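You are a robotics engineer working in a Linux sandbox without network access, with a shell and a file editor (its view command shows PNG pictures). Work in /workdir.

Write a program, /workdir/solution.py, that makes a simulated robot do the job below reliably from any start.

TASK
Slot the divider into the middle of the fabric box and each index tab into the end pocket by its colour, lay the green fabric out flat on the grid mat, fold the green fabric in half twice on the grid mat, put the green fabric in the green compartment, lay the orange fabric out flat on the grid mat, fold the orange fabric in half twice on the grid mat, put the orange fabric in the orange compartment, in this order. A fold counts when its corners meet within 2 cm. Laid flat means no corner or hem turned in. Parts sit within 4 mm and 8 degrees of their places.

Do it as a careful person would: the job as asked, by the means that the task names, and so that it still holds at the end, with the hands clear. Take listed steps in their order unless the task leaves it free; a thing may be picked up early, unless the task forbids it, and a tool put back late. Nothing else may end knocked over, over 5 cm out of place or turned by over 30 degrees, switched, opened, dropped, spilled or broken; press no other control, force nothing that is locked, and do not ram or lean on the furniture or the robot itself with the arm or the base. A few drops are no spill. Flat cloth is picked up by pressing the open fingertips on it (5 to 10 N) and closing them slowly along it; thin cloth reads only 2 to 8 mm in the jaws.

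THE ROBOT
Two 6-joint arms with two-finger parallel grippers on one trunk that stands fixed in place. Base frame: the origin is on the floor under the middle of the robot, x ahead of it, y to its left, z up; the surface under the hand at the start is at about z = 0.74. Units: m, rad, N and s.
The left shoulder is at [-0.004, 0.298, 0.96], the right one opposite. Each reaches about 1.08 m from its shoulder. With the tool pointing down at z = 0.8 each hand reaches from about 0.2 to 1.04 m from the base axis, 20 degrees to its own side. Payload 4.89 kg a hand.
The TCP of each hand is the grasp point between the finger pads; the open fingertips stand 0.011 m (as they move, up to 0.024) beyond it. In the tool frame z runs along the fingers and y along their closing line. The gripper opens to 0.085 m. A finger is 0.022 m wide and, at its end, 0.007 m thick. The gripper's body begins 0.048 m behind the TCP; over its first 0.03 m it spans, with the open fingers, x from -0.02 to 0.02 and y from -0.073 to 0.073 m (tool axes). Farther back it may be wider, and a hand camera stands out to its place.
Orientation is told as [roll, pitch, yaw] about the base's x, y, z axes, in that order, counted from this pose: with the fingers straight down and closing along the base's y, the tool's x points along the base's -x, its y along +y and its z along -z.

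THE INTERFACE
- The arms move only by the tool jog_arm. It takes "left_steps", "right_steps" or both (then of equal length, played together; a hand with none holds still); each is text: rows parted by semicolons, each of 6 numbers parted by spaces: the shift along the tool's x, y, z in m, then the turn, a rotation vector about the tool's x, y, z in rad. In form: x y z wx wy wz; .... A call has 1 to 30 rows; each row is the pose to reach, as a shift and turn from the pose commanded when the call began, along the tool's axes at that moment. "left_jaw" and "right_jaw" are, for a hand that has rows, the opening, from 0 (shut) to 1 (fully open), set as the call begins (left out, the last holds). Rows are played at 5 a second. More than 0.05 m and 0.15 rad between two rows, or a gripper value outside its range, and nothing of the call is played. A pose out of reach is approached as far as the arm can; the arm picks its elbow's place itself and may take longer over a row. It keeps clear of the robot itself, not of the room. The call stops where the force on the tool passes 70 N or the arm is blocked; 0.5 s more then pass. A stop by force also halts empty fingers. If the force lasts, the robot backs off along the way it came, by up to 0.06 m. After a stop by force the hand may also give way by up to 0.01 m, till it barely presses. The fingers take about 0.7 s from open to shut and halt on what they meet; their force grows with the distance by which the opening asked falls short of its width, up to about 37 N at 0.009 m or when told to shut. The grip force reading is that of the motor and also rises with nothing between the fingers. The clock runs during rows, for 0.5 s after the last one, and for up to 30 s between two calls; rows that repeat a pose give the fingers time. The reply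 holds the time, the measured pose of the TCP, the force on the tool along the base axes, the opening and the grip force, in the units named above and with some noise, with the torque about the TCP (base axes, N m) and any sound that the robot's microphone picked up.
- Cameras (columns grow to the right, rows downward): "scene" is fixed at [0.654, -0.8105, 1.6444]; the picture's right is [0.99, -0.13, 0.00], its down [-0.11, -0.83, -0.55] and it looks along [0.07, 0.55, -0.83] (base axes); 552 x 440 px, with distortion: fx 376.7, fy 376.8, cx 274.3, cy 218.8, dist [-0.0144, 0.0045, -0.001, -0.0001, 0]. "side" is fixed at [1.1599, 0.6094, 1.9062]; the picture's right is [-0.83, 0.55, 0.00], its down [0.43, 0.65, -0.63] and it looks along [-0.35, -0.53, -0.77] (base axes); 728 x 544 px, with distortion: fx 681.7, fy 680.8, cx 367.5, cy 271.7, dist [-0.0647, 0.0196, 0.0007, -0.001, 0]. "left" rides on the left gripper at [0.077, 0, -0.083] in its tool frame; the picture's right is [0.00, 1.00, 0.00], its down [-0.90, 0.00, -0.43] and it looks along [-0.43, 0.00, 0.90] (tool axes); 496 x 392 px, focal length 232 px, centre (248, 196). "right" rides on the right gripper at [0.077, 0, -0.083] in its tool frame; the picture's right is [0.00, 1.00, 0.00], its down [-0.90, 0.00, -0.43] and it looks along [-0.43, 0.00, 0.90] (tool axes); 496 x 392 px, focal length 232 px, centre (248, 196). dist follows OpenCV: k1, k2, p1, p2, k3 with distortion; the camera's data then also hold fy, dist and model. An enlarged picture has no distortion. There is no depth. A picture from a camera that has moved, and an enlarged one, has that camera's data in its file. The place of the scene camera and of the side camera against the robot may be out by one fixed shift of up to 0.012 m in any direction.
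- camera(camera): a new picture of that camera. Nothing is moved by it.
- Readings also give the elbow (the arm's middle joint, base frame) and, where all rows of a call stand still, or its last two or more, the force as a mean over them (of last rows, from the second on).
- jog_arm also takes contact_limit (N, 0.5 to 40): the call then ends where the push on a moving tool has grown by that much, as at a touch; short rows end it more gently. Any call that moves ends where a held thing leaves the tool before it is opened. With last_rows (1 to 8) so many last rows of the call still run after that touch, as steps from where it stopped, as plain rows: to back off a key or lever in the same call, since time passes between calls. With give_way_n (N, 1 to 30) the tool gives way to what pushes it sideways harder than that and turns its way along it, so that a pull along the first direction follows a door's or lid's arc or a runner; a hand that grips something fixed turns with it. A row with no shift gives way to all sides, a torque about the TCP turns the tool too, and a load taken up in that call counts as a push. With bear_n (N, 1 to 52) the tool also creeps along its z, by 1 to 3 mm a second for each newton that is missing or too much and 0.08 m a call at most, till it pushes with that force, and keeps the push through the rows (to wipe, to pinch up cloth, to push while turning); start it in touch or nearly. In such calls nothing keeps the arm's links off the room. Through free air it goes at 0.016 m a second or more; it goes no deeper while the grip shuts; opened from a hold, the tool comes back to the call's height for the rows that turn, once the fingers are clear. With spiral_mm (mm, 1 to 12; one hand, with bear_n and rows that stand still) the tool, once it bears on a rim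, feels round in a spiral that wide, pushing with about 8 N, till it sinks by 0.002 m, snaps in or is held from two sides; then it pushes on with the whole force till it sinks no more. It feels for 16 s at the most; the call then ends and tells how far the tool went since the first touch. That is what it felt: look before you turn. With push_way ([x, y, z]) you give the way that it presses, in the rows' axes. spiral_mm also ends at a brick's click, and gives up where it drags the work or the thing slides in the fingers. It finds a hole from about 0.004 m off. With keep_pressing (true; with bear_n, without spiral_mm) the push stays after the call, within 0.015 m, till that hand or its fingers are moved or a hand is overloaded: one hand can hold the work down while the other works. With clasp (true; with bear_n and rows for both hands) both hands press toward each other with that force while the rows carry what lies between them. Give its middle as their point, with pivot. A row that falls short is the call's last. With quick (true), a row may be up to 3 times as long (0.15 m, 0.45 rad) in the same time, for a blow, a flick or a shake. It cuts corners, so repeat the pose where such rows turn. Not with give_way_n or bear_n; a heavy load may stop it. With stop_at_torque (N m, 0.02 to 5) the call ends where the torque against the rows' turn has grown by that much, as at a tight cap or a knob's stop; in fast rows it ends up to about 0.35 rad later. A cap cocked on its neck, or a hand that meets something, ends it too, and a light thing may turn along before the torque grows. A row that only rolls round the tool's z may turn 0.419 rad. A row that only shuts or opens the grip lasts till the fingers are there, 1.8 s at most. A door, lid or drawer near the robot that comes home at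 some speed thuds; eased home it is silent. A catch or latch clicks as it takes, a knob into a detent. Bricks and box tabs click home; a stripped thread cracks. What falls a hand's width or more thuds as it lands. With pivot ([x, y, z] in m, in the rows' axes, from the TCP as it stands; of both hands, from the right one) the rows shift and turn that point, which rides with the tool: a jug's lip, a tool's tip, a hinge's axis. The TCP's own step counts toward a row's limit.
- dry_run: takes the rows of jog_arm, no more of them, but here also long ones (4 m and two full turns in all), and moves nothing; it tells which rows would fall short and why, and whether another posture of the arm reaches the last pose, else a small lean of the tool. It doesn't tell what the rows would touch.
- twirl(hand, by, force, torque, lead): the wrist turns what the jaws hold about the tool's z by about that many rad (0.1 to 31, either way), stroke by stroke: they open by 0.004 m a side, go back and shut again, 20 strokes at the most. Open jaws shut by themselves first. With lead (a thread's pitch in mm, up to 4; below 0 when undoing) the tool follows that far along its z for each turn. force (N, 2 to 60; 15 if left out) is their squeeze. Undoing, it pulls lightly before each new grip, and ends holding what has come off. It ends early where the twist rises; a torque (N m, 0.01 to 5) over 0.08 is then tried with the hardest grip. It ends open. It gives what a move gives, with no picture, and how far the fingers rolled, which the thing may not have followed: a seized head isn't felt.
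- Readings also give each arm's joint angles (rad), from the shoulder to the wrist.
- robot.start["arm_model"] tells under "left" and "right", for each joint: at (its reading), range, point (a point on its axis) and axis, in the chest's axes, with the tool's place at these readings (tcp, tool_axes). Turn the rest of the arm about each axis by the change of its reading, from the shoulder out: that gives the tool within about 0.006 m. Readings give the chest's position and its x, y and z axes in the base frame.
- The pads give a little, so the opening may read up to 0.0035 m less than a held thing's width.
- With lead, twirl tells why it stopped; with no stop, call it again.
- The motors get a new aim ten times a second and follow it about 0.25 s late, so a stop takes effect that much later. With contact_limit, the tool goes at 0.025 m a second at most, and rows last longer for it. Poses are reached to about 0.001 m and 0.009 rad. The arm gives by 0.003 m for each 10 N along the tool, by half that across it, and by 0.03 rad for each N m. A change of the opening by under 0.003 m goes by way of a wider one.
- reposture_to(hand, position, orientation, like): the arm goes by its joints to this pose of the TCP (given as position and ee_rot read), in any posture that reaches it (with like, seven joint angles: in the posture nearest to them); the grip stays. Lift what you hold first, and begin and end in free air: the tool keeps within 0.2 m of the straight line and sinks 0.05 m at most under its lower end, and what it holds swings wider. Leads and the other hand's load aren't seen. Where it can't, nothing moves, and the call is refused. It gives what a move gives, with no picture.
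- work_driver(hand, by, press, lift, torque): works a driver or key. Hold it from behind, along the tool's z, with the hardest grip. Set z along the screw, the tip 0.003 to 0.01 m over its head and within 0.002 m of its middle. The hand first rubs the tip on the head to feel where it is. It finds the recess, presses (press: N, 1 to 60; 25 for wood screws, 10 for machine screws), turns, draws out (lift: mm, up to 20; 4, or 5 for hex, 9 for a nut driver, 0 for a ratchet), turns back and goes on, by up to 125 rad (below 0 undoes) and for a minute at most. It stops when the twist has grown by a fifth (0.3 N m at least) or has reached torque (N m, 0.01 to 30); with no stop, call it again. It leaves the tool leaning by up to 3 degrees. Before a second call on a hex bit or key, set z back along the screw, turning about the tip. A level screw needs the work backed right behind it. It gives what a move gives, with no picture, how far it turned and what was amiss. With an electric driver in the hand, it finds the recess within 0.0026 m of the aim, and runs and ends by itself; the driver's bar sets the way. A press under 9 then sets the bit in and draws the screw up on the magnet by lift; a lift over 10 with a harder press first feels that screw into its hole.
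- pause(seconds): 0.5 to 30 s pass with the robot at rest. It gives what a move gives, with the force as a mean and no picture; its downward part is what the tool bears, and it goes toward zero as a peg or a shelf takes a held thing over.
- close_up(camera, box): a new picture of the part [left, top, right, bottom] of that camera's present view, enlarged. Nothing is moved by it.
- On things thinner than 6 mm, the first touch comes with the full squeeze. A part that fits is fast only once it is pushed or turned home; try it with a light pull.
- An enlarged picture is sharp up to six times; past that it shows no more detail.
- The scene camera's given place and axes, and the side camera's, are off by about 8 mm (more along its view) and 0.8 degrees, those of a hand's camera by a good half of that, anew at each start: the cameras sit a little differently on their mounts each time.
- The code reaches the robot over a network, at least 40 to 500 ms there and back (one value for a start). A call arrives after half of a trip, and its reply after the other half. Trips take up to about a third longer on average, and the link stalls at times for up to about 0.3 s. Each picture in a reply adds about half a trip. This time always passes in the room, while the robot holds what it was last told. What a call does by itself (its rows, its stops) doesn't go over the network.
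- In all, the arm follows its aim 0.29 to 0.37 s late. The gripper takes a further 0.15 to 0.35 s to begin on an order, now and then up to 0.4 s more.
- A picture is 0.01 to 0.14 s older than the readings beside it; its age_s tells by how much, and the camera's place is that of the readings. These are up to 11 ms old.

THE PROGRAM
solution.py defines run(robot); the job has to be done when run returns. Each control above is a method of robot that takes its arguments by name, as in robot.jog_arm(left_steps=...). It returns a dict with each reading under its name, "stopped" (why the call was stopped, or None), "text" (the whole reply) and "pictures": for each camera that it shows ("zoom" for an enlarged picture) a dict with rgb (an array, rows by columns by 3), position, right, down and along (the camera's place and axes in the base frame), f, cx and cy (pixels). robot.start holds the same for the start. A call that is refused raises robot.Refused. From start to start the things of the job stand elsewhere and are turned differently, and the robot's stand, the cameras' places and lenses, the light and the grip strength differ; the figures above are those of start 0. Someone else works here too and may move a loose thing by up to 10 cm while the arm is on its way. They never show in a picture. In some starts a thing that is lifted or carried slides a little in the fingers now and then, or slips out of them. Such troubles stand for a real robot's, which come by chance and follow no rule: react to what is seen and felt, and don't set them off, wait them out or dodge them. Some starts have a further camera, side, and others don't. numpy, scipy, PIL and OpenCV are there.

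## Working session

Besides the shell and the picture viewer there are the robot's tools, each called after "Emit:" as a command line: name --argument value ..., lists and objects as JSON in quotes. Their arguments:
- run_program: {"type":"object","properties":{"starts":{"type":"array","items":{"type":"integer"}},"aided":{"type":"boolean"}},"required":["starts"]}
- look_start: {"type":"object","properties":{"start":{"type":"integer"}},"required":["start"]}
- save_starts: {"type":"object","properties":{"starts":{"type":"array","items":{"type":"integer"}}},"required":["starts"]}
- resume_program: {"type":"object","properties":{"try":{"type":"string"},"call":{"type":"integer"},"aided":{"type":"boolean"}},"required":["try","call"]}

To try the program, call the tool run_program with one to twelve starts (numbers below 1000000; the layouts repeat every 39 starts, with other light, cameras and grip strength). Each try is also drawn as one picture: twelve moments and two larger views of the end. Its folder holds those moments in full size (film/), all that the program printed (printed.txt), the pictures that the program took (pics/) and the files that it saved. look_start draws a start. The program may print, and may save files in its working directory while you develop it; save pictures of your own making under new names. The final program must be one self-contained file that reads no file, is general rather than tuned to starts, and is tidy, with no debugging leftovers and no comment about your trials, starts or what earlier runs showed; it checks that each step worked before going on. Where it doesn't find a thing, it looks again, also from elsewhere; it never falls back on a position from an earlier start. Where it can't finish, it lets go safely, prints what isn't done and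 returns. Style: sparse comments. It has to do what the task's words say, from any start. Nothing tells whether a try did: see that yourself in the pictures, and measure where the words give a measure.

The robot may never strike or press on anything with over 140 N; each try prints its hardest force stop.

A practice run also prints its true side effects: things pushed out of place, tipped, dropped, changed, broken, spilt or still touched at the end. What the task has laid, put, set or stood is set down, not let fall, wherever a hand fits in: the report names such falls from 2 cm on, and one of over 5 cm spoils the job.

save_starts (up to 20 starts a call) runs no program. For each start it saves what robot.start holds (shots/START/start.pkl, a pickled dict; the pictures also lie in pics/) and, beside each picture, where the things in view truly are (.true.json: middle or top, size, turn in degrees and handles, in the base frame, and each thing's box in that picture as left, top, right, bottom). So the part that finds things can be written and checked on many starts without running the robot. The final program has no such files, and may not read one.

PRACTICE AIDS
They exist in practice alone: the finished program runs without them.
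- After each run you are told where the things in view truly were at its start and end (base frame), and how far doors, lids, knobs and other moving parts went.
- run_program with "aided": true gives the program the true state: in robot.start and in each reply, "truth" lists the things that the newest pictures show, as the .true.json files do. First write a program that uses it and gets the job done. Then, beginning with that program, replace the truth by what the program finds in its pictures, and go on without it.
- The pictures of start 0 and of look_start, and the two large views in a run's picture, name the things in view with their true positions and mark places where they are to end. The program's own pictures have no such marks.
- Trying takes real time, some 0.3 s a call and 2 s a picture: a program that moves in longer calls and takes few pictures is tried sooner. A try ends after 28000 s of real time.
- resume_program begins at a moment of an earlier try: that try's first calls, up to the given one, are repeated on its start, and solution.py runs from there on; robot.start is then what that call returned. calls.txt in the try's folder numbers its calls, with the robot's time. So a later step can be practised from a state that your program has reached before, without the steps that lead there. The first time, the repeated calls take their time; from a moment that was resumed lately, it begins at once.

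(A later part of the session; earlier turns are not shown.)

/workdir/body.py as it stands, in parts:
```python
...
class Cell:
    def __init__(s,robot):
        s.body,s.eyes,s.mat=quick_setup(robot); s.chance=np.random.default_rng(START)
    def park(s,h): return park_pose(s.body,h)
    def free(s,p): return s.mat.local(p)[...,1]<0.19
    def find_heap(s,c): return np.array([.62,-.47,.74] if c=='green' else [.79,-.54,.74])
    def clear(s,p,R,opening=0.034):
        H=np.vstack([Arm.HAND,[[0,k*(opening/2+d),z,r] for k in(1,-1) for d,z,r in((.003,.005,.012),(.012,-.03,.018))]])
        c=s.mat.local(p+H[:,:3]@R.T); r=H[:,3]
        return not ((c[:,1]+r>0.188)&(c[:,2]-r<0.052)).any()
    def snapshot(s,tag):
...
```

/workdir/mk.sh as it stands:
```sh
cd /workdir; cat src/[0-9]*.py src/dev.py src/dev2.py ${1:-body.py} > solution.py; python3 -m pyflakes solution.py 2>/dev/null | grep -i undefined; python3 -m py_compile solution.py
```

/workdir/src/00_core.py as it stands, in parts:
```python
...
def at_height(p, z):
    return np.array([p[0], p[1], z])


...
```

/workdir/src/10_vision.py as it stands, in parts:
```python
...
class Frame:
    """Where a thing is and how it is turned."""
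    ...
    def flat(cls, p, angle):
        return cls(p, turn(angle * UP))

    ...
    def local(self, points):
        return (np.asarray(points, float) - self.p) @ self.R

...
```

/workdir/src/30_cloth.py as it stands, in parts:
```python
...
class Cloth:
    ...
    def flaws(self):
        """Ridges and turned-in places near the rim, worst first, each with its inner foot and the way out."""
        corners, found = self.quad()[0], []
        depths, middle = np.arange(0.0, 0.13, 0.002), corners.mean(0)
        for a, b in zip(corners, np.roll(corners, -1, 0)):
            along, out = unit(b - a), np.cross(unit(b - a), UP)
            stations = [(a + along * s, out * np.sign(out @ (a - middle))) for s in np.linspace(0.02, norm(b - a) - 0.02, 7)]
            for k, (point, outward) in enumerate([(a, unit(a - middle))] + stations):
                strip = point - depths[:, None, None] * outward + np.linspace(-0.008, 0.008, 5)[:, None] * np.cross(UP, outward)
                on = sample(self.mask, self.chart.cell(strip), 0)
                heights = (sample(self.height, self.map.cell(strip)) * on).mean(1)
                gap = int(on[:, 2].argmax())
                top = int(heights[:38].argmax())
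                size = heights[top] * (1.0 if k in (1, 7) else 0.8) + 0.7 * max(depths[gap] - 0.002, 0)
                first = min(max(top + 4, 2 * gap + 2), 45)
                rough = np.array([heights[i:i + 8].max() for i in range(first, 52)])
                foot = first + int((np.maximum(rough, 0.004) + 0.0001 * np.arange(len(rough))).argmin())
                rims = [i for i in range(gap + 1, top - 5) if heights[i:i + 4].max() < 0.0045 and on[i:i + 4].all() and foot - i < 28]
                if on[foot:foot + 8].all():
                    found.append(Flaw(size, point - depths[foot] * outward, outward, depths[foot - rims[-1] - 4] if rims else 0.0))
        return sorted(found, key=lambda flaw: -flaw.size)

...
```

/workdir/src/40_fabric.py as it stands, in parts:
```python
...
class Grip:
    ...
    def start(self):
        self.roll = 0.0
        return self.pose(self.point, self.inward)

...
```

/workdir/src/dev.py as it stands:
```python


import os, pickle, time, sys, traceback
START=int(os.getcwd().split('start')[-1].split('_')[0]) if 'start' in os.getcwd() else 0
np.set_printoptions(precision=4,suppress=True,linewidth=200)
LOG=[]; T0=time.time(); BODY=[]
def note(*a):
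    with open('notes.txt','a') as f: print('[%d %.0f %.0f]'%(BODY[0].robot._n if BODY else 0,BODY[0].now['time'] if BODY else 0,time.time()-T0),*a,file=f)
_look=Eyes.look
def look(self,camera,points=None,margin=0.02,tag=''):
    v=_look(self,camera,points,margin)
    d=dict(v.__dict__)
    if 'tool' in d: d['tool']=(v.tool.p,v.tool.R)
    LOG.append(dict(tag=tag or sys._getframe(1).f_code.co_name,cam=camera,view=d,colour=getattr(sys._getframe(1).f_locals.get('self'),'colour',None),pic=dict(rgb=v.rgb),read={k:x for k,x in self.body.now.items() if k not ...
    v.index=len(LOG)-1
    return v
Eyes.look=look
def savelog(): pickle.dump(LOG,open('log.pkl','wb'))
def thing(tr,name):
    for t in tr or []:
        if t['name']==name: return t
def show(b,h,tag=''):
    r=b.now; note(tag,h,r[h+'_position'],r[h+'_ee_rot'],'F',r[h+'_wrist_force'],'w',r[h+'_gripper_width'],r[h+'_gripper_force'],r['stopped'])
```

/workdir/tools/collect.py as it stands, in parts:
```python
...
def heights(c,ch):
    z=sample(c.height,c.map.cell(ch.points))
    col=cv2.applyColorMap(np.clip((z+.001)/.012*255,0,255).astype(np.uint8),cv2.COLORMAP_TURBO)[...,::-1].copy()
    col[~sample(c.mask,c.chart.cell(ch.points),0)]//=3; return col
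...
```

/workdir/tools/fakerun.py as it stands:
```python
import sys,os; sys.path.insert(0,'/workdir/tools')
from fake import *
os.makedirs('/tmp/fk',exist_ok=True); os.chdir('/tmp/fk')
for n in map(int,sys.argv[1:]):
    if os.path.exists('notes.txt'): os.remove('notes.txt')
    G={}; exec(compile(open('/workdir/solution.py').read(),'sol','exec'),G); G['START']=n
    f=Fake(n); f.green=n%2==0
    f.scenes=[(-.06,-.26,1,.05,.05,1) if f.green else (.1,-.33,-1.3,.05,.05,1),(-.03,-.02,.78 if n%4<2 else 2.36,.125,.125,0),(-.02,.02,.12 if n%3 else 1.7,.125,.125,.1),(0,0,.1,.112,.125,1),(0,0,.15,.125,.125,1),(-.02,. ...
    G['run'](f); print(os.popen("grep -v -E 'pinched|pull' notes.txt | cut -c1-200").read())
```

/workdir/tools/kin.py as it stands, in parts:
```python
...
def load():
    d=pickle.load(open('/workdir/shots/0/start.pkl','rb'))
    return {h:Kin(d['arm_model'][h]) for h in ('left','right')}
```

View /workdir/view/a.png

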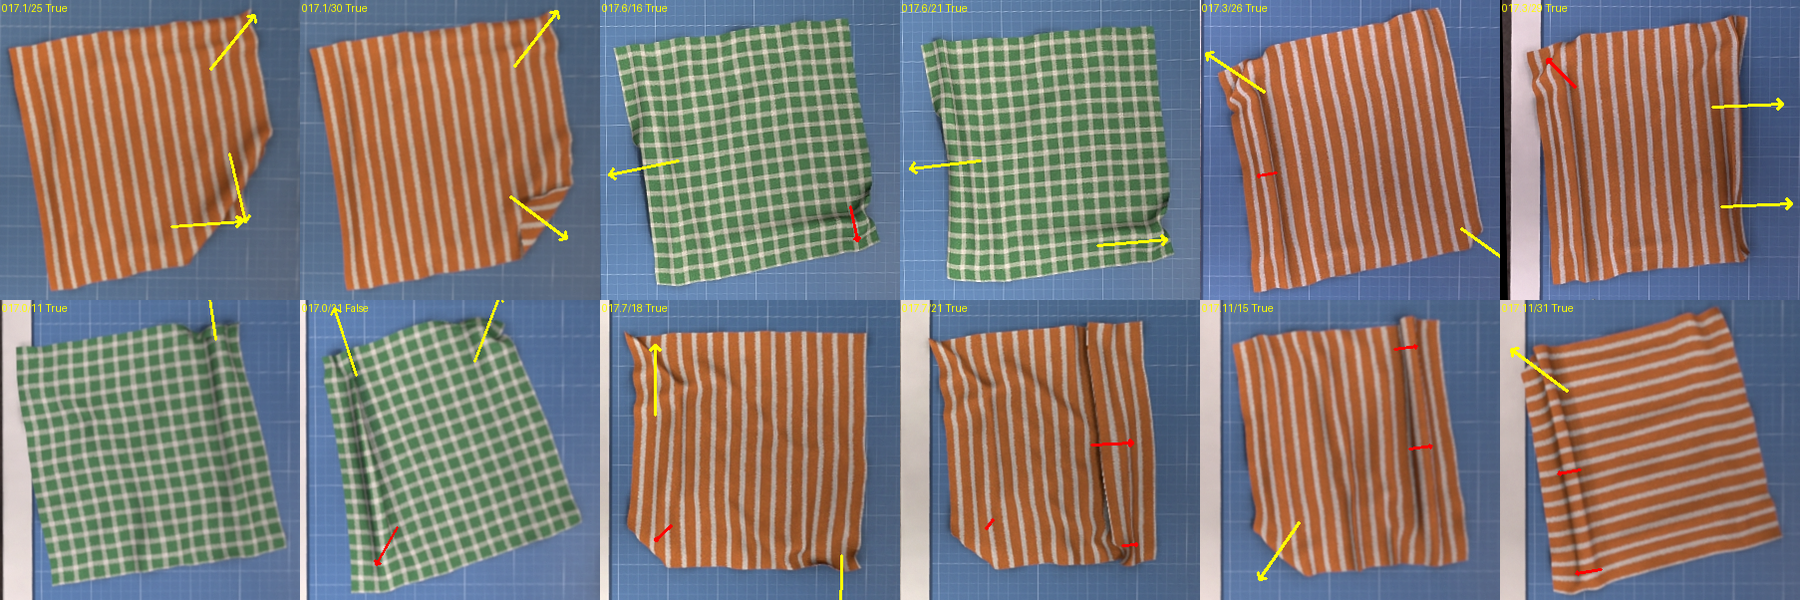

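```bash
cd /workdir && python3 - <<'EOF'
p='src/30_cloth.py'; s=open(p).read()
s=s.replace("""                size = heights[top] * (1.0 if k in (1, 7) else 0.8) + 0.7 * max(depths[gap] - 0.002, 0)
""","")
s=s.replace("""                rims = [i for""","""                size = (heights[top] - 1.5 * max(rough[foot - first] - 0.003, 0)) * (1.0 if k in (1, 7) else 0.8)
                size += (0.7 if k else 1.0) * max(depths[gap] - 0.003, 0)
                rims = [i for""")
s=s.replace("and foot - i < 28]","and foot - i < 28 and heights[top] > 0.006]")
open(p,'w').write(s)
EOF
sh mk.sh; cd tools; timeout 500 python3 fakerun.py 0 2>&1 | tail -40; sed -i 's/f.green=n%2==0/f.green=True/' fakerun.py; timeout 300 python3 fakerun.py 5 2>&1 | tail -12
```

```text
[16 26 2] closed 2.0
[26 49 2] parted [-0. -1. -0.] 59
[33 55 4] cloth 0.0313 ['[-0.03  0.16] 0.91 3']
[33 55 5] pair 2.63/2.63 n1 hem 1.0 t0.0 [-0.03  0.12]C0.97 [ 0.13 -0.01]C0.67
[37 65 5] closed 2.0 2.0
[41 79 5] taut 0.348 0.148 -0.6
[48 93 6] parted [ 1.  1. -0.] 59 [-0. -1. -0.] 59
[55 101 7] cloth 0.0510 ['[-0.13 -0.12] 0.95 0', '[-0.16  0.13] 0.94 1', '[0.09 0.16] 0.93 0']
[55 101 7] misfit [27. 15. 52.  4.] 
[55 101 9] pair 3.14/3.14 n1 hem 1.0 t0.2 [-0.13  0.1 ]C1.02 [0.07 0.12]C0.99
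[59 108 9] closed 2.0 2.0
[63 123 9] taut 0.332 0.152 -0.6
[70 138 10] parted [ 1.  1. -0.] 59 [-0. -1. -0.] 59
[79 145 12] cloth 0.0558 ['[-0.12  0.11] 0.94 1', '[-0.1  -0.13] 0.94 1', '[0.1  0.14] 0.93 1', '[ 0.12 -0.11] 0.92 0']
[79 145 12] misfit [23.  4.  1.  2.] 
[79 145 12] flaw [0.08 0.13] 27 0
[79 145 12] flaw [ 0.11 -0.02] 19 0
[89 160 12] parted [-0. -1. -0.] 77
[91 162 12] flaw [0.1  0.08] 19 0
[101 175 13] parted [-0. -1. -0.] 77
[103 177 13] flaw [ 0.11 -0.09] 18 0
[113 195 13] parted [-0. -1. -0.] 77
[121 202 15] cloth 0.0161 ['[-0.04 -0.04] 0.94 1', '[-0.13  0.04] 0.93 0', '[-0.04  0.14] 0.93 0', '[0.05 0.06] 0.93 0']
[121 202 15] pair 1.72/1.72 n1  -1.0 t0.4 [-0.05  0.11]e0.54 [-0.05 -0.  ]C1.01
[125 211 16] closed 2.0 2.0
[129 229 16] taut 0.335 0.240 -0.6
[136 243 16] parted [ 1.  1. -0.] 59 [-0. -1. -0.] 59
[143 251 18] cloth 0.0162 ['[-0.03 -0.04] 0.94 2', '[-0.13  0.04] 0.94 0', '[-0.04  0.14] 0.91 0', '[0.05 0.06] 0.89 1']
[143 251 19] pair 1.68/1.71 n6  -1.0 t0.4 [-0.09  0.04]C1.01 [0.02 0.04]e0.52
[147 260 19] closed 2.0 2.0
[152 281 20] taut 0.336 0.244 -0.6
[159 295 20] parted [ 1.  1. -0.] 59 [-0. -1. -0.] 59
[166 301 22] cloth 0.0162 ['[-0.03 -0.04] 0.94 2', '[-0.13  0.04] 0.94 0', '[-0.04  0.14] 0.91 0', '[0.05 0.06] 0.89 1']
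[166 301 22] Traceback (most recent call last):
  File "sol", line 1354, in run
  File "sol", line 1346, in chain
  File "sol", line 1163, in spread
Trouble: the green fabric does not lie flat


[144 254 25] pair 1.68/1.70 n7  -1.0 t0.4 [-0.06  0.11]e0.53 [-0.05 -0.  ]C0.99
[148 263 25] closed 2.0 2.0
[153 282 26] taut 0.337 0.244 -0.2
[160 296 26] parted [ 1.  1. -0.] 59 [-0.  0. -0.] 59
[167 304 28] cloth 0.0162 ['[-0.13  0.04] 0.94 0', '[0.05 0.06] 0.93 1', '[-0.04 -0.04] 0.92 1', '[-0.04  0.14] 0.91 1']
[167 304 28] Traceback (most recent call last):
  File "sol", line 1354, in run
  File "sol", line 1346, in chain
  File "sol", line 1163, in spread
Trouble: the green fabric does not lie flat
```

```bash
cd /workdir && python3 -c "
import json,glob
f=sorted(glob.glob('shots/1/pics/*scene*.true.json'))[0]
d=json.load(open(f)); 
for t in (d if isinstance(d,list) else d.get('things',d)): print(t)
"
```

```text
{'name': 'divider', 'centre': [0.97, -0.267, 0.779], 'size': [0.164, 0.006, 0.066], 'yaw': -123.0, 'tilt': 0, 'foot_top_z': [0.746, 0.812], 'box': [359, 206, 392, 253]}
{'name': 'green index tab', 'centre': [0.906, -0.285, 0.774], 'size': [0.05, 0.004, 0.056], 'yaw': -123.0, 'tilt': 0, 'foot_top_z': [0.746, 0.802], 'box': [347, 222, 360, 243]}
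{'name': 'orange index tab', 'centre': [0.96, -0.201, 0.774], 'size': [0.05, 0.004, 0.056], 'yaw': -123.0, 'tilt': 0, 'foot_top_z': [0.746, 0.802], 'box': [365, 198, 378, 217]}
{'name': 'green fabric', 'centre': [0.62, -0.487, 0.755], 'corners': [[0.594, -0.375, 0.74], [0.559, -0.474, 0.761], [0.633, -0.577, 0.743], [0.677, -0.532, 0.755]], 'top_z': 0.785, 'box': [219, 260, 264, 335]}
{'name': 'grid mat', 'top': [0.725, -0.226, 0.74], 'size': [0.35, 0.32], 'yaw': -99.0}
{'name': 'green compartment', 'top': [0.719, 0.069, 0.746], 'size': [0.162, 0.158], 'yaw': -99.0}
{'name': 'orange fabric', 'centre': [0.807, -0.548, 0.756], 'corners': [[0.801, -0.457, 0.744], [0.727, -0.656, 0.74], [0.771, -0.671, 0.741], [0.865, -0.477, 0.745]], 'top_z': 0.792, 'box': [280, 292, 344, 381]}
{'name': 'orange compartment', 'top': [0.891, 0.042, 0.746], 'size': [0.162, 0.158], 'yaw': -99.0}
{'name': 'fabric box', 'centre': [0.805, 0.055, 0.765], 'size': [0.18, 0.367, 0.05], 'yaw': -99.0, 'tilt': 0, 'foot_top_z': [0.74, 0.79], 'box': [260, 107, 377, 176]}
{'name': 'doll bodice', 'centre': [0.655, 0.319, 0.758], 'size': [0.063, 0.032, 0.036], 'yaw': -119.0, 'tilt': 0, 'foot_top_z': [0.74, 0.776], 'box': [273, 76, 283, 90]}
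{'name': 'hat bobble', 'centre': [0.576, 0.332, 0.749], 'size': [0.021, 0.021, 0.018], 'yaw': -99.0, 'tilt': 0, 'foot_top_z': [0.74, 0.758], 'box': [254, 80, 260, 85]}
{'name': 'doll hat', 'centre': [0.743, 0.3, 0.748], 'size': [0.056, 0.056, 0.016], 'yaw': -99.0, 'tilt': 0, 'foot_top_z': [0.74, 0.756], 'box': [294, 87, 309, 98]}
```

```bash
cd /workdir && python3 - <<'EOF'
p='body.py'; s=open(p).read()
s=s.replace("s.chance=np.random.default_rng(START)","""s.chance=np.random.default_rng(START)
        d=thing(robot.start.get('truth'),'divider') or dict(centre=[.97,-.267,.779],yaw=-123.)
        s.rack=Frame.flat(at_height(d['centre'],.74),np.radians(d['yaw']))""")
s=s.replace("        return not ((c[:,1]","""        k=s.rack.local(p+H[:,:3]@R.T)
        if ((abs(k[:,0])<.092+r)&(abs(k[:,1]+.022)<.04+r)&(k[:,2]-r<.072)).any(): return False
        return not ((c[:,1]""")
open(p,'w').write(s)
EOF
sh mk.sh
```

```text
(no output)
```

Emit:
run_program --starts '[0,1,2,3,4,5,6,7,8,9,10,11]' --aided true

```text
start 0: the program ran to its end; ended at 240 s after 100 calls; force stops 0; side effects: none; picture: runs/018_start0/film.png
truly, at the start (base frame, m): divider middle [0.939, -0.334, 0.779], turned -118.0 degrees; green index tab middle [0.877, -0.357, 0.774], turned -118.0 degrees; orange index tab middle [0.924, -0.269, 0.774], turned -118.0 degrees; green fabric middle [0.62, -0.487, 0.755]; grid mat top [0.725, -0.226, 0.74], turned -99.0 degrees; green compartment top [0.719, 0.069, 0.746], turned -99.0 degrees; orange fabric middle [0.807, -0.548, 0.756]; orange compartment top [0.891, 0.042, 0.746], turned -99.0 degrees; fabric box middle [0.805, 0.055, 0.765], turned -99.0 degrees
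truly, at the end (base frame, m): divider middle [0.939, -0.334, 0.779], turned -118.0 degrees; green index tab middle [0.877, -0.357, 0.774], turned -118.0 degrees; orange index tab middle [0.924, -0.269, 0.774], turned -118.0 degrees; green fabric middle [0.727, 0.072, 0.754]; grid mat top [0.725, -0.226, 0.74], turned -99.0 degrees; green compartment top [0.719, 0.069, 0.746], turned -99.0 degrees; orange fabric middle [0.807, -0.548, 0.756]; orange compartment top [0.891, 0.042, 0.746], turned -99.0 degrees; fabric box middle [0.805, 0.055, 0.765], turned -99.0 degrees; doll hat middle [0.743, 0.3, 0.748], turned -99.0 degrees; doll bodice middle [0.655, 0.319, 0.758], turned -119.0 degrees; hat bobble middle [0.576, 0.332, 0.749], turned -99.0 degrees; striped doll stocking middle [0.677, 0.397, 0.758], turned -99.0 degrees; doll flounce middle [0.761, 0.383, 0.747], turned -99.0 degrees; doll shoe middle [0.596, 0.419, 0.747], turned -129.0 degrees; doll arm middle [0.858, 0.45, 0.78], turned -99.0 degrees

start 1: the program ran to its end; ended at 270 s after 148 calls; force stops 0; side effects: none; picture: runs/018_start1/film.png
truly, at the start (base frame, m): divider middle [0.97, -0.267, 0.779], turned -123.0 degrees; green index tab middle [0.906, -0.285, 0.774], turned -123.0 degrees; orange index tab middle [0.96, -0.201, 0.774], turned -123.0 degrees; green fabric middle [0.62, -0.487, 0.755]; grid mat top [0.725, -0.226, 0.74], turned -99.0 degrees; green compartment top [0.719, 0.069, 0.746], turned -99.0 degrees; orange fabric middle [0.807, -0.548, 0.756]; orange compartment top [0.891, 0.042, 0.746], turned -99.0 degrees; fabric box middle [0.805, 0.055, 0.765], turned -99.0 degrees; doll bodice middle [0.655, 0.319, 0.758], turned -119.0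 degrees; hat bobble middle [0.576, 0.332, 0.749], turned -99.0 degrees; doll hat middle [0.743, 0.3, 0.748], turned -99.0 degrees
truly, at the end (base frame, m): divider middle [0.97, -0.267, 0.779], turned -123.0 degrees; green index tab middle [0.905, -0.285, 0.774], turned -123.0 degrees; orange index tab middle [0.96, -0.201, 0.774], turned -123.0 degrees; green fabric middle [0.719, 0.074, 0.753]; grid mat top [0.725, -0.226, 0.74], turned -99.0 degrees; green compartment top [0.719, 0.069, 0.746], turned -99.0 degrees; orange fabric middle [0.807, -0.548, 0.756]; orange compartment top [0.891, 0.042, 0.746], turned -99.0 degrees; fabric box middle [0.805, 0.055, 0.765], turned -99.0 degrees; doll hat middle [0.743, 0.3, 0.748], turned -99.0 degrees; doll bodice middle [0.655, 0.319, 0.758], turned -119.0 degrees; hat bobble middle [0.576, 0.332, 0.749], turned -99.0 degrees; striped doll stocking middle [0.677, 0.397, 0.758], turned -99.0 degrees; doll flounce middle [0.761, 0.383, 0.747], turned -99.0 degrees; doll shoe middle [0.596, 0.419, 0.747], turned -129.0 degrees; doll arm middle [0.858, 0.45, 0.78], turned -99.0 degrees

start 2: the program ran to its end; ended at 228 s after 114 calls; force stops 0; side effects: none; picture: runs/018_start2/film.png
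truly, at the start (base frame, m): divider middle [1.008, -0.23, 0.779], turned -125.0 degrees; green index tab middle [0.943, -0.245, 0.774], turned -125.0 degrees; orange index tab middle [1.001, -0.164, 0.774], turned -125.0 degrees; green fabric middle [0.621, -0.487, 0.755]; grid mat top [0.725, -0.226, 0.74], turned -99.0 degrees; green compartment top [0.719, 0.069, 0.746], turned -99.0 degrees; orange fabric middle [0.807, -0.548, 0.756]; orange compartment top [0.891, 0.042, 0.746], turned -99.0 degrees; fabric box middle [0.805, 0.055, 0.765], turned -99.0 degrees; yellow doll t-shirt middle [0.694, -0.855, 0.761]; doll bodice middle [0.655, 0.319, 0.758], turned -119.0 degrees
truly, at the end (base frame, m): divider middle [1.008, -0.23, 0.779], turned -125.0 degrees; green index tab middle [0.943, -0.245, 0.774], turned -125.0 degrees; orange index tab middle [1.001, -0.164, 0.774], turned -125.0 degrees; green fabric middle [0.709, 0.06, 0.761]; grid mat top [0.725, -0.226, 0.74], turned -99.0 degrees; green compartment top [0.719, 0.069, 0.746], turned -99.0 degrees; orange fabric middle [0.807, -0.548, 0.756]; orange compartment top [0.891, 0.042, 0.746], turned -99.0 degrees; fabric box middle [0.805, 0.055, 0.765], turned -99.0 degrees; doll hat middle [0.743, 0.3, 0.748], turned -99.0 degrees; doll bodice middle [0.655, 0.319, 0.758], turned -119.0 degrees; hat bobble middle [0.576, 0.332, 0.749], turned -99.0 degrees; striped doll stocking middle [0.677, 0.397, 0.758], turned -99.0 degrees; doll flounce middle [0.761, 0.383, 0.747], turned -99.0 degrees; doll shoe middle [0.596, 0.419, 0.747], turned -129.0 degrees; doll arm middle [0.858, 0.45, 0.78], turned -99.0 degrees

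start 3: the program ran to its end; ended at 229 s after 121 calls; force stops 0; side effects: none; picture: runs/018_start3/film.png
truly, at the start (base frame, m): divider middle [1.013, -0.217, 0.779], turned -123.0 degrees; green index tab middle [0.949, -0.235, 0.774], turned -123.0 degrees; orange index tab middle [1.003, -0.151, 0.774], turned -123.0 degrees; green fabric middle [0.621, -0.487, 0.755]; grid mat top [0.725, -0.226, 0.74], turned -99.0 degrees; green compartment top [0.719, 0.069, 0.746], turned -99.0 degrees; orange fabric middle [0.807, -0.548, 0.756]; orange compartment top [0.891, 0.042, 0.746], turned -99.0 degrees; fabric box middle [0.805, 0.055, 0.765], turned -99.0 degrees; doll bodice middle [0.655, 0.319, 0.758], turned -119.0 degrees; doll hat middle [0.743, 0.3, 0.748], turned -99.0 degrees; hat bobble middle [0.576, 0.332, 0.749], turned -99.0 degrees; striped doll stocking middle [0.677, 0.397, 0.758], turned -99.0 degrees; doll flounce middle [0.761, 0.383, 0.747], turned -99.0 degrees; doll shoe middle [0.596, 0.419, 0.747], turned -129.0 degrees
truly, at the end (base frame, m): divider middle [1.013, -0.217, 0.779], turned -123.0 degrees; green index tab middle [0.949, -0.235, 0.774], turned -123.0 degrees; orange index tab middle [1.003, -0.151, 0.774], turned -123.0 degrees; green fabric middle [0.713, 0.076, 0.752]; grid mat top [0.725, -0.226, 0.74], turned -99.0 degrees; green compartment top [0.719, 0.069, 0.746], turned -99.0 degrees; orange fabric middle [0.807, -0.548, 0.756]; orange compartment top [0.891, 0.042, 0.746], turned -99.0 degrees; fabric box middle [0.805, 0.055, 0.765], turned -99.0 degrees; doll hat middle [0.743, 0.3, 0.748], turned -99.0 degrees; doll bodice middle [0.655, 0.319, 0.758], turned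 -119.0 degrees; hat bobble middle [0.576, 0.332, 0.749], turned -99.0 degrees; striped doll stocking middle [0.677, 0.397, 0.758], turned -99.0 degrees; doll flounce middle [0.761, 0.383, 0.747], turned -99.0 degrees; doll shoe middle [0.596, 0.419, 0.747], turned -129.0 degrees; doll arm middle [0.858, 0.45, 0.78], turned -99.0 degrees

start 4: the program ran to its end; ended at 264 s after 100 calls; force stops 0; side effects: none; picture: runs/018_start4/film.png
truly, at the start (base frame, m): divider middle [0.938, -0.302, 0.779], turned -98.0 degrees; green index tab middle [0.887, -0.345, 0.774], turned -98.0 degrees; orange index tab middle [0.901, -0.246, 0.774], turned -98.0 degrees; green fabric middle [0.621, -0.487, 0.755]; grid mat top [0.725, -0.226, 0.74], turned -99.0 degrees; green compartment top [0.719, 0.069, 0.746], turned -99.0 degrees; orange fabric middle [0.807, -0.548, 0.756]; orange compartment top [0.891, 0.042, 0.746], turned -99.0 degrees; fabric box middle [0.805, 0.055, 0.765], turned -99.0 degrees; doll bodice middle [0.655, 0.319, 0.758], turned -119.0 degrees; hat bobble middle [0.576, 0.332, 0.749], turned -99.0 degrees; doll hat middle [0.743, 0.3, 0.748], turned -99.0 degrees
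truly, at the end (base frame, m): divider middle [0.938, -0.302, 0.779], turned -98.0 degrees; green index tab middle [0.887, -0.345, 0.774], turned -98.0 degrees; orange index tab middle [0.901, -0.246, 0.774], turned -98.0 degrees; green fabric middle [0.725, 0.069, 0.754]; grid mat top [0.725, -0.226, 0.74], turned -99.0 degrees; green compartment top [0.72, 0.071, 0.746], turned -99.0 degrees; orange fabric middle [0.807, -0.548, 0.756]; orange compartment top [0.891, 0.043, 0.746], turned -99.0 degrees; fabric box middle [0.805, 0.057, 0.765], turned -99.0 degrees; doll hat middle [0.743, 0.3, 0.748], turned -99.0 degrees; doll bodice middle [0.655, 0.319, 0.758], turned -119.0 degrees; hat bobble middle [0.576, 0.332, 0.749], turned -99.0 degrees; striped doll stocking middle [0.677, 0.397, 0.758], turned -99.0 degrees; doll flounce middle [0.761, 0.383, 0.747], turned -99.0 degrees; doll shoe middle [0.596, 0.419, 0.747], turned -129.0 degrees; doll arm middle [0.858, 0.45, 0.78], turned -99.0 degrees

start 5: the program ran to its end; ended at 247 s after 131 calls; force stops 0; side effects: none; picture: runs/018_start5/film.png
truly, at the start (base frame, m): divider middle [0.961, -0.268, 0.779], turned -131.0 degrees; green index tab middle [0.895, -0.277, 0.774], turned -131.0 degrees; orange index tab middle [0.961, -0.201, 0.774], turned -131.0 degrees; green fabric middle [0.621, -0.487, 0.755]; grid mat top [0.725, -0.226, 0.74], turned -99.0 degrees; green compartment top [0.719, 0.069, 0.746], turned -99.0 degrees; orange fabric middle [0.807, -0.548, 0.756]; orange compartment top [0.891, 0.042, 0.746], turned -99.0 degrees; fabric box middle [0.805, 0.055, 0.765], turned -99.0 degrees
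truly, at the end (base frame, m): divider middle [0.961, -0.268, 0.779], turned -131.0 degrees; green index tab middle [0.895, -0.277, 0.774], turned -131.0 degrees; orange index tab middle [0.961, -0.201, 0.774], turned -131.0 degrees; green fabric middle [0.721, 0.079, 0.752]; grid mat top [0.725, -0.226, 0.74], turned -99.0 degrees; green compartment top [0.719, 0.069, 0.746], turned -99.0 degrees; orange fabric middle [0.807, -0.548, 0.756]; orange compartment top [0.891, 0.042, 0.746], turned -99.0 degrees; fabric box middle [0.805, 0.055, 0.765], turned -99.0 degrees; doll hat middle [0.743, 0.3, 0.748], turned -99.0 degrees; doll bodice middle [0.655, 0.319, 0.758], turned -119.0 degrees; hat bobble middle [0.576, 0.332, 0.749], turned -99.0 degrees; striped doll stocking middle [0.677, 0.397, 0.758], turned -99.0 degrees; doll flounce middle [0.761, 0.383, 0.747], turned -99.0 degrees; doll shoe middle [0.596, 0.419, 0.747], turned -129.0 degrees; doll arm middle [0.858, 0.45, 0.78], turned -99.0 degrees

start 6: the program ran to its end; ended at 354 s after 186 calls; force stops 0; side effects: none; picture: runs/018_start6/film.png
truly, at the start (base frame, m): divider middle [0.964, -0.304, 0.779], turned -101.0 degrees; green index tab middle [0.912, -0.344, 0.774], turned -101.0 degrees; orange index tab middle [0.93, -0.246, 0.774], turned -101.0 degrees; green fabric middle [0.621, -0.487, 0.755]; grid mat top [0.725, -0.226, 0.74], turned -99.0 degrees; green compartment top [0.719, 0.069, 0.746], turned -99.0 degrees; orange fabric middle [0.807, -0.548, 0.756]; orange compartment top [0.891, 0.042, 0.746], turned -99.0 degrees; fabric box middle [0.805, 0.055, 0.765], turned -99.0 degrees
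truly, at the end (base frame, m): divider middle [0.964, -0.304, 0.779], turned -101.0 degrees; green index tab middle [0.912, -0.344, 0.774], turned -101.0 degrees; orange index tab middle [0.931, -0.246, 0.774], turned -101.0 degrees; green fabric middle [0.715, 0.08, 0.751]; grid mat top [0.725, -0.226, 0.74], turned -99.0 degrees; green compartment top [0.719, 0.069, 0.746], turned -99.0 degrees; orange fabric middle [0.807, -0.548, 0.756]; orange compartment top [0.891, 0.042, 0.746], turned -99.0 degrees; fabric box middle [0.805, 0.055, 0.765], turned -99.0 degrees; doll hat middle [0.743, 0.3, 0.748], turned -99.0 degrees; doll bodice middle [0.655, 0.319, 0.758], turned -119.0 degrees; hat bobble middle [0.576, 0.332, 0.749], turned -99.0 degrees; striped doll stocking middle [0.677, 0.397, 0.758], turned -99.0 degrees; doll flounce middle [0.761, 0.383, 0.747], turned -99.0 degrees; doll shoe middle [0.596, 0.419, 0.747], turned -129.0 degrees; doll arm middle [0.858, 0.45, 0.78], turned -99.0 degrees

start 7: the program ran to its end; ended at 217 s after 106 calls; force stops 0; side effects: none; picture: runs/018_start7/film.png
truly, at the start (base frame, m): divider middle [0.964, -0.301, 0.779], turned -93.0 degrees; green index tab middle [0.918, -0.349, 0.774], turned -93.0 degrees; orange index tab middle [0.922, -0.249, 0.774], turned -93.0 degrees; green fabric middle [0.621, -0.487, 0.755]; grid mat top [0.725, -0.226, 0.74], turned -99.0 degrees; green compartment top [0.719, 0.069, 0.746], turned -99.0 degrees; orange fabric middle [0.807, -0.548, 0.756]; orange compartment top [0.891, 0.042, 0.746], turned -99.0 degrees; fabric box middle [0.805, 0.055, 0.765], turned -99.0 degrees; doll bodice middle [0.655, 0.319, 0.758], turned -119.0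 degrees; hat bobble middle [0.576, 0.332, 0.749], turned -99.0 degrees
truly, at the end (base frame, m): divider middle [0.964, -0.301, 0.779], turned -93.0 degrees; green index tab middle [0.918, -0.349, 0.774], turned -93.0 degrees; orange index tab middle [0.922, -0.249, 0.774], turned -93.0 degrees; green fabric middle [0.716, 0.077, 0.752]; grid mat top [0.725, -0.226, 0.74], turned -99.0 degrees; green compartment top [0.719, 0.069, 0.746], turned -99.0 degrees; orange fabric middle [0.807, -0.548, 0.756]; orange compartment top [0.891, 0.042, 0.746], turned -99.0 degrees; fabric box middle [0.805, 0.055, 0.765], turned -99.0 degrees; doll hat middle [0.743, 0.3, 0.748], turned -99.0 degrees; doll bodice middle [0.655, 0.319, 0.758], turned -119.0 degrees; hat bobble middle [0.576, 0.332, 0.749], turned -99.0 degrees; striped doll stocking middle [0.677, 0.397, 0.758], turned -99.0 degrees; doll flounce middle [0.761, 0.383, 0.747], turned -99.0 degrees; doll shoe middle [0.596, 0.419, 0.747], turned -129.0 degrees; doll arm middle [0.858, 0.45, 0.78], turned -99.0 degrees

start 8: the program ran to its end; ended at 238 s after 120 calls; force stops 0; side effects: none; picture: runs/018_start8/film.png
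truly, at the start (base frame, m): divider middle [0.99, -0.238, 0.779], turned -91.0 degrees; green index tab middle [0.946, -0.287, 0.774], turned -91.0 degrees; orange index tab middle [0.947, -0.187, 0.774], turned -91.0 degrees; green fabric middle [0.621, -0.487, 0.755]; grid mat top [0.725, -0.226, 0.74], turned -99.0 degrees; green compartment top [0.719, 0.069, 0.746], turned -99.0 degrees; orange fabric middle [0.807, -0.548, 0.756]; orange compartment top [0.891, 0.042, 0.746], turned -99.0 degrees; fabric box middle [0.805, 0.055, 0.765], turned -99.0 degrees; doll bodice middle [0.655, 0.319, 0.758], turned -119.0 degrees; doll hat middle [0.743, 0.3, 0.748], turned -99.0 degrees; hat bobble middle [0.576, 0.332, 0.749], turned -99.0 degrees; striped doll stocking middle [0.677, 0.397, 0.758], turned -99.0 degrees
truly, at the end (base frame, m): divider middle [0.99, -0.238, 0.779], turned -91.0 degrees; green index tab middle [0.946, -0.287, 0.774], turned -91.0 degrees; orange index tab middle [0.947, -0.187, 0.774], turned -91.0 degrees; green fabric middle [0.72, 0.081, 0.753]; grid mat top [0.725, -0.226, 0.74], turned -99.0 degrees; green compartment top [0.719, 0.069, 0.746], turned -99.0 degrees; orange fabric middle [0.807, -0.548, 0.756]; orange compartment top [0.891, 0.042, 0.746], turned -99.0 degrees; fabric box middle [0.805, 0.055, 0.765], turned -99.0 degrees; doll hat middle [0.743, 0.3, 0.748], turned -99.0 degrees; doll bodice middle [0.655, 0.319, 0.758], turned -119.0 degrees; hat bobble middle [0.576, 0.332, 0.749], turned -99.0 degrees; doll flounce middle [0.761, 0.383, 0.747], turned -99.0 degrees; striped doll stocking middle [0.677, 0.397, 0.758], turned -99.0 degrees; doll shoe middle [0.596, 0.419, 0.747], turned -129.0 degrees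; doll arm middle [0.858, 0.45, 0.78], turned -99.0 degrees

start 9: the program ran to its end; ended at 231 s after 122 calls; force stops 0; side effects: none; picture: runs/018_start9/film.png
truly, at the start (base frame, m): divider middle [0.961, -0.227, 0.779], turned -111.0 degrees; green index tab middle [0.902, -0.258, 0.774], turned -111.0 degrees; orange index tab middle [0.938, -0.165, 0.774], turned -111.0 degrees; green fabric middle [0.621, -0.487, 0.755]; grid mat top [0.725, -0.226, 0.74], turned -99.0 degrees; green compartment top [0.719, 0.069, 0.746], turned -99.0 degrees; orange fabric middle [0.807, -0.548, 0.756]; orange compartment top [0.891, 0.042, 0.746], turned -99.0 degrees; fabric box middle [0.805, 0.055, 0.765], turned -99.0 degrees; doll bodice middle [0.655, 0.319, 0.758], turned -119.0 degrees; doll hat middle [0.743, 0.3, 0.748], turned -99.0 degrees; hat bobble middle [0.576, 0.332, 0.749], turned -99.0 degrees; striped doll stocking middle [0.677, 0.397, 0.758], turned -99.0 degrees; doll flounce middle [0.761, 0.383, 0.747], turned -99.0 degrees; doll shoe middle [0.596, 0.419, 0.747], turned -129.0 degrees
truly, at the end (base frame, m): divider middle [0.961, -0.227, 0.779], turned -111.0 degrees; green index tab middle [0.901, -0.258, 0.774], turned -111.0 degrees; orange index tab middle [0.938, -0.165, 0.774], turned -111.0 degrees; green fabric middle [0.718, 0.081, 0.753]; grid mat top [0.725, -0.226, 0.74], turned -99.0 degrees; green compartment top [0.719, 0.069, 0.746], turned -99.0 degrees; orange fabric middle [0.807, -0.548, 0.756]; orange compartment top [0.891, 0.042, 0.746], turned -99.0 degrees; fabric box middle [0.805, 0.055, 0.765], turned -99.0 degrees; doll hat middle [0.743, 0.3, 0.748], turned -99.0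 degrees; doll bodice middle [0.655, 0.319, 0.758], turned -119.0 degrees; hat bobble middle [0.576, 0.332, 0.749], turned -99.0 degrees; striped doll stocking middle [0.677, 0.397, 0.758], turned -99.0 degrees; doll flounce middle [0.761, 0.383, 0.747], turned -99.0 degrees; doll shoe middle [0.596, 0.419, 0.747], turned -129.0 degrees; doll arm middle [0.858, 0.45, 0.78], turned -99.0 degrees

start 10: the program ran to its end; ended at 227 s after 122 calls; force stops 0; side effects: none; picture: runs/018_start10/film.png
truly, at the start (base frame, m): divider middle [0.974, -0.216, 0.779], turned -102.0 degrees; green index tab middle [0.921, -0.256, 0.774], turned -102.0 degrees; orange index tab middle [0.941, -0.158, 0.774], turned -102.0 degrees; green fabric middle [0.62, -0.487, 0.755]; grid mat top [0.725, -0.226, 0.74], turned -99.0 degrees; green compartment top [0.719, 0.069, 0.746], turned -99.0 degrees; orange fabric middle [0.807, -0.548, 0.756]; orange compartment top [0.891, 0.042, 0.746], turned -99.0 degrees; doll head middle [0.611, 0.523, 0.756], turned -69.0 degrees; doll shoe middle [0.596, 0.419, 0.747], turned -129.0 degrees; hat bobble middle [0.576, 0.332, 0.749], turned -99.0 degrees; doll shoe middle [0.629, 0.628, 0.747], turned -74.0 degrees; striped doll stocking middle [0.677, 0.397, 0.758], turned -99.0 degrees; doll bodice middle [0.655, 0.319, 0.758], turned -119.0 degrees; doll plinth middle [0.735, 0.504, 0.783], turned -99.0 degrees; striped doll stocking middle [0.713, 0.624, 0.758], turned -99.0 degrees
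truly, at the end (base frame, m): divider middle [0.974, -0.216, 0.779], turned -102.0 degrees; green index tab middle [0.92, -0.256, 0.774], turned -102.0 degrees; orange index tab middle [0.941, -0.158, 0.774], turned -102.0 degrees; green fabric middle [0.721, 0.07, 0.752]; grid mat top [0.725, -0.226, 0.74], turned -99.0 degrees; green compartment top [0.719, 0.069, 0.746], turned -99.0 degrees; orange fabric middle [0.807, -0.548, 0.756]; orange compartment top [0.891, 0.042, 0.746], turned -99.0 degrees; fabric box middle [0.805, 0.055, 0.765], turned -99.0 degrees; doll hat middle [0.743, 0.3, 0.748], turned -99.0 degrees; doll bodice middle [0.655, 0.319, 0.758], turned -119.0 degrees; hat bobble middle [0.576, 0.332, 0.749], turned -99.0 degrees; striped doll stocking middle [0.677, 0.397, 0.758], turned -99.0 degrees; doll flounce middle [0.761, 0.383, 0.747], turned -99.0 degrees; doll shoe middle [0.596, 0.419, 0.747], turned -129.0 degrees; doll arm middle [0.858, 0.45, 0.78], turned -99.0 degrees

start 11: the program ran to its end; ended at 410 s after 233 calls; force stops 0; side effects: none; picture: runs/018_start11/film.png
truly, at the start (base frame, m): divider middle [0.984, -0.234, 0.779], turned -124.0 degrees; green index tab middle [0.92, -0.252, 0.774], turned -124.0 degrees; orange index tab middle [0.976, -0.168, 0.774], turned -124.0 degrees; green fabric middle [0.62, -0.487, 0.755]; grid mat top [0.725, -0.226, 0.74], turned -99.0 degrees; green compartment top [0.719, 0.069, 0.746], turned -99.0 degrees; orange fabric middle [0.807, -0.548, 0.756]; orange compartment top [0.891, 0.042, 0.746], turned -99.0 degrees; fabric box middle [0.805, 0.055, 0.765], turned -99.0 degrees; doll bodice middle [0.655, 0.319, 0.758], turned -119.0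 degrees; hat bobble middle [0.576, 0.332, 0.749], turned -99.0 degrees; doll hat middle [0.743, 0.3, 0.748], turned -99.0 degrees
truly, at the end (base frame, m): divider middle [0.984, -0.234, 0.779], turned -124.0 degrees; green index tab middle [0.92, -0.252, 0.774], turned -124.0 degrees; orange index tab middle [0.976, -0.168, 0.774], turned -124.0 degrees; green fabric middle [0.726, 0.072, 0.754]; grid mat top [0.725, -0.226, 0.74], turned -99.0 degrees; green compartment top [0.719, 0.069, 0.746], turned -99.0 degrees; orange fabric middle [0.807, -0.548, 0.756]; orange compartment top [0.891, 0.042, 0.746], turned -99.0 degrees; fabric box middle [0.805, 0.055, 0.765], turned -99.0 degrees; doll hat middle [0.743, 0.3, 0.748], turned -99.0 degrees; doll bodice middle [0.655, 0.319, 0.758], turned -119.0 degrees; hat bobble middle [0.576, 0.332, 0.749], turned -99.0 degrees; striped doll stocking middle [0.677, 0.397, 0.758], turned -99.0 degrees; doll flounce middle [0.761, 0.383, 0.747], turned -99.0 degrees; doll shoe middle [0.596, 0.419, 0.747], turned -129.0 degrees; doll arm middle [0.858, 0.45, 0.78], turned -99.0 degrees
```

```bash
cd /workdir && for s in 0 1 2 3 4 5 6 7 8 9 10 11; do echo "$s: $(grep -E 'misfit|fold|missed|OFF|Trouble|not in' runs/018_start$s/notes.txt | sed -E 's/^\[[0-9]+ ([0-9]+) [0-9]+\]/\1/; s/misfit//; s/ +/ /g; s/\.//g' | tr '\n' ';')"; done; cd tools; python3 seq2.py 018 190 ../view/a.png pf 0 1 2 3 4 5 7 8
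```

```text
0: 132 [ 6 -4 6 9] FLAT;168 fold [2 4 3 9] True;209 fold [ 3 4 7 25] True;
1: 38 the pinch missed the green fabric;140 [12 -2 6 12] ;183 [10 1 5 7] FLAT;218 fold [ 5 17 7 19] False;246 fold [-0 10 6 30] True;
2: 115 [10 2 9 7] ;134 [ 7 -1 6 5] FLAT;166 fold [ 9 6 7 16] True;202 fold [20 74 30 23] False;
3: 114 [17 -2 10 9] ;143 [12 -2 6 7] FLAT;178 fold [1 1 3 8] True;203 fold [-0 7 8 31] True;
4: 146 [ 8 -1 7 7] FLAT;186 fold [ 6 3 3 10] True;230 fold [-0 5 3 22] True;
5: 108 [14 -5 7 11] ;159 [11 -5 7 9] FLAT;194 fold [ 1 11 10 17] True;222 fold [ 5 4 9 31] True;
6: 68 [105 17 15 30] ;119 [15 -3 12 7] ;148 [ 9 -3 10 6] ;177 [ 9 -2 10 6] ;205 [ 9 0 11 6] ;252 [9 3 5 7] FLAT;288 fold [ 2 3 3 10] True;327 fold [-2 19 15 31] False;
7: 70 [116 16 14 30] ;126 [ 7 -5 6 6] FLAT;163 fold [ 4 4 4 10] True;190 fold [-1 2 6 30] True;
8: 72 [56 -6 9 17] ;137 [ 9 -4 4 7] FLAT;171 fold [ 1 3 10 15] True;210 fold [ 0 15 16 30] False;
9: 119 [13 0 8 7] ;145 [ 8 -5 7 6] FLAT;178 fold [ 3 4 5 31] True;205 fold [ 6 5 6 31] True;
10: 112 [23 -2 9 9] ;136 [ 9 -4 8 6] FLAT;167 fold [ 4 1 7 12] True;203 fold [ 2 12 4 21] False;
11: 35 OFF left 00060 0005 stopped in row 2 (right hand): the held thing left the tool; the commanded pose is now the measured one;35 OFF right 00060 0002 stopped in row 2 (right hand): the held thing left the tool; the commanded pose is now the measured one;42 the pinch missed the green fabric;153 [55 3 15 12] ;195 [27 -1 6 9] ;233 [28 3 7 7] ;276 [65 15 21 6] ;323 [8 2 6 6] FLAT;359 fold [-0 3 5 8] True;385 fold [ 1 14 18 25] False;
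```

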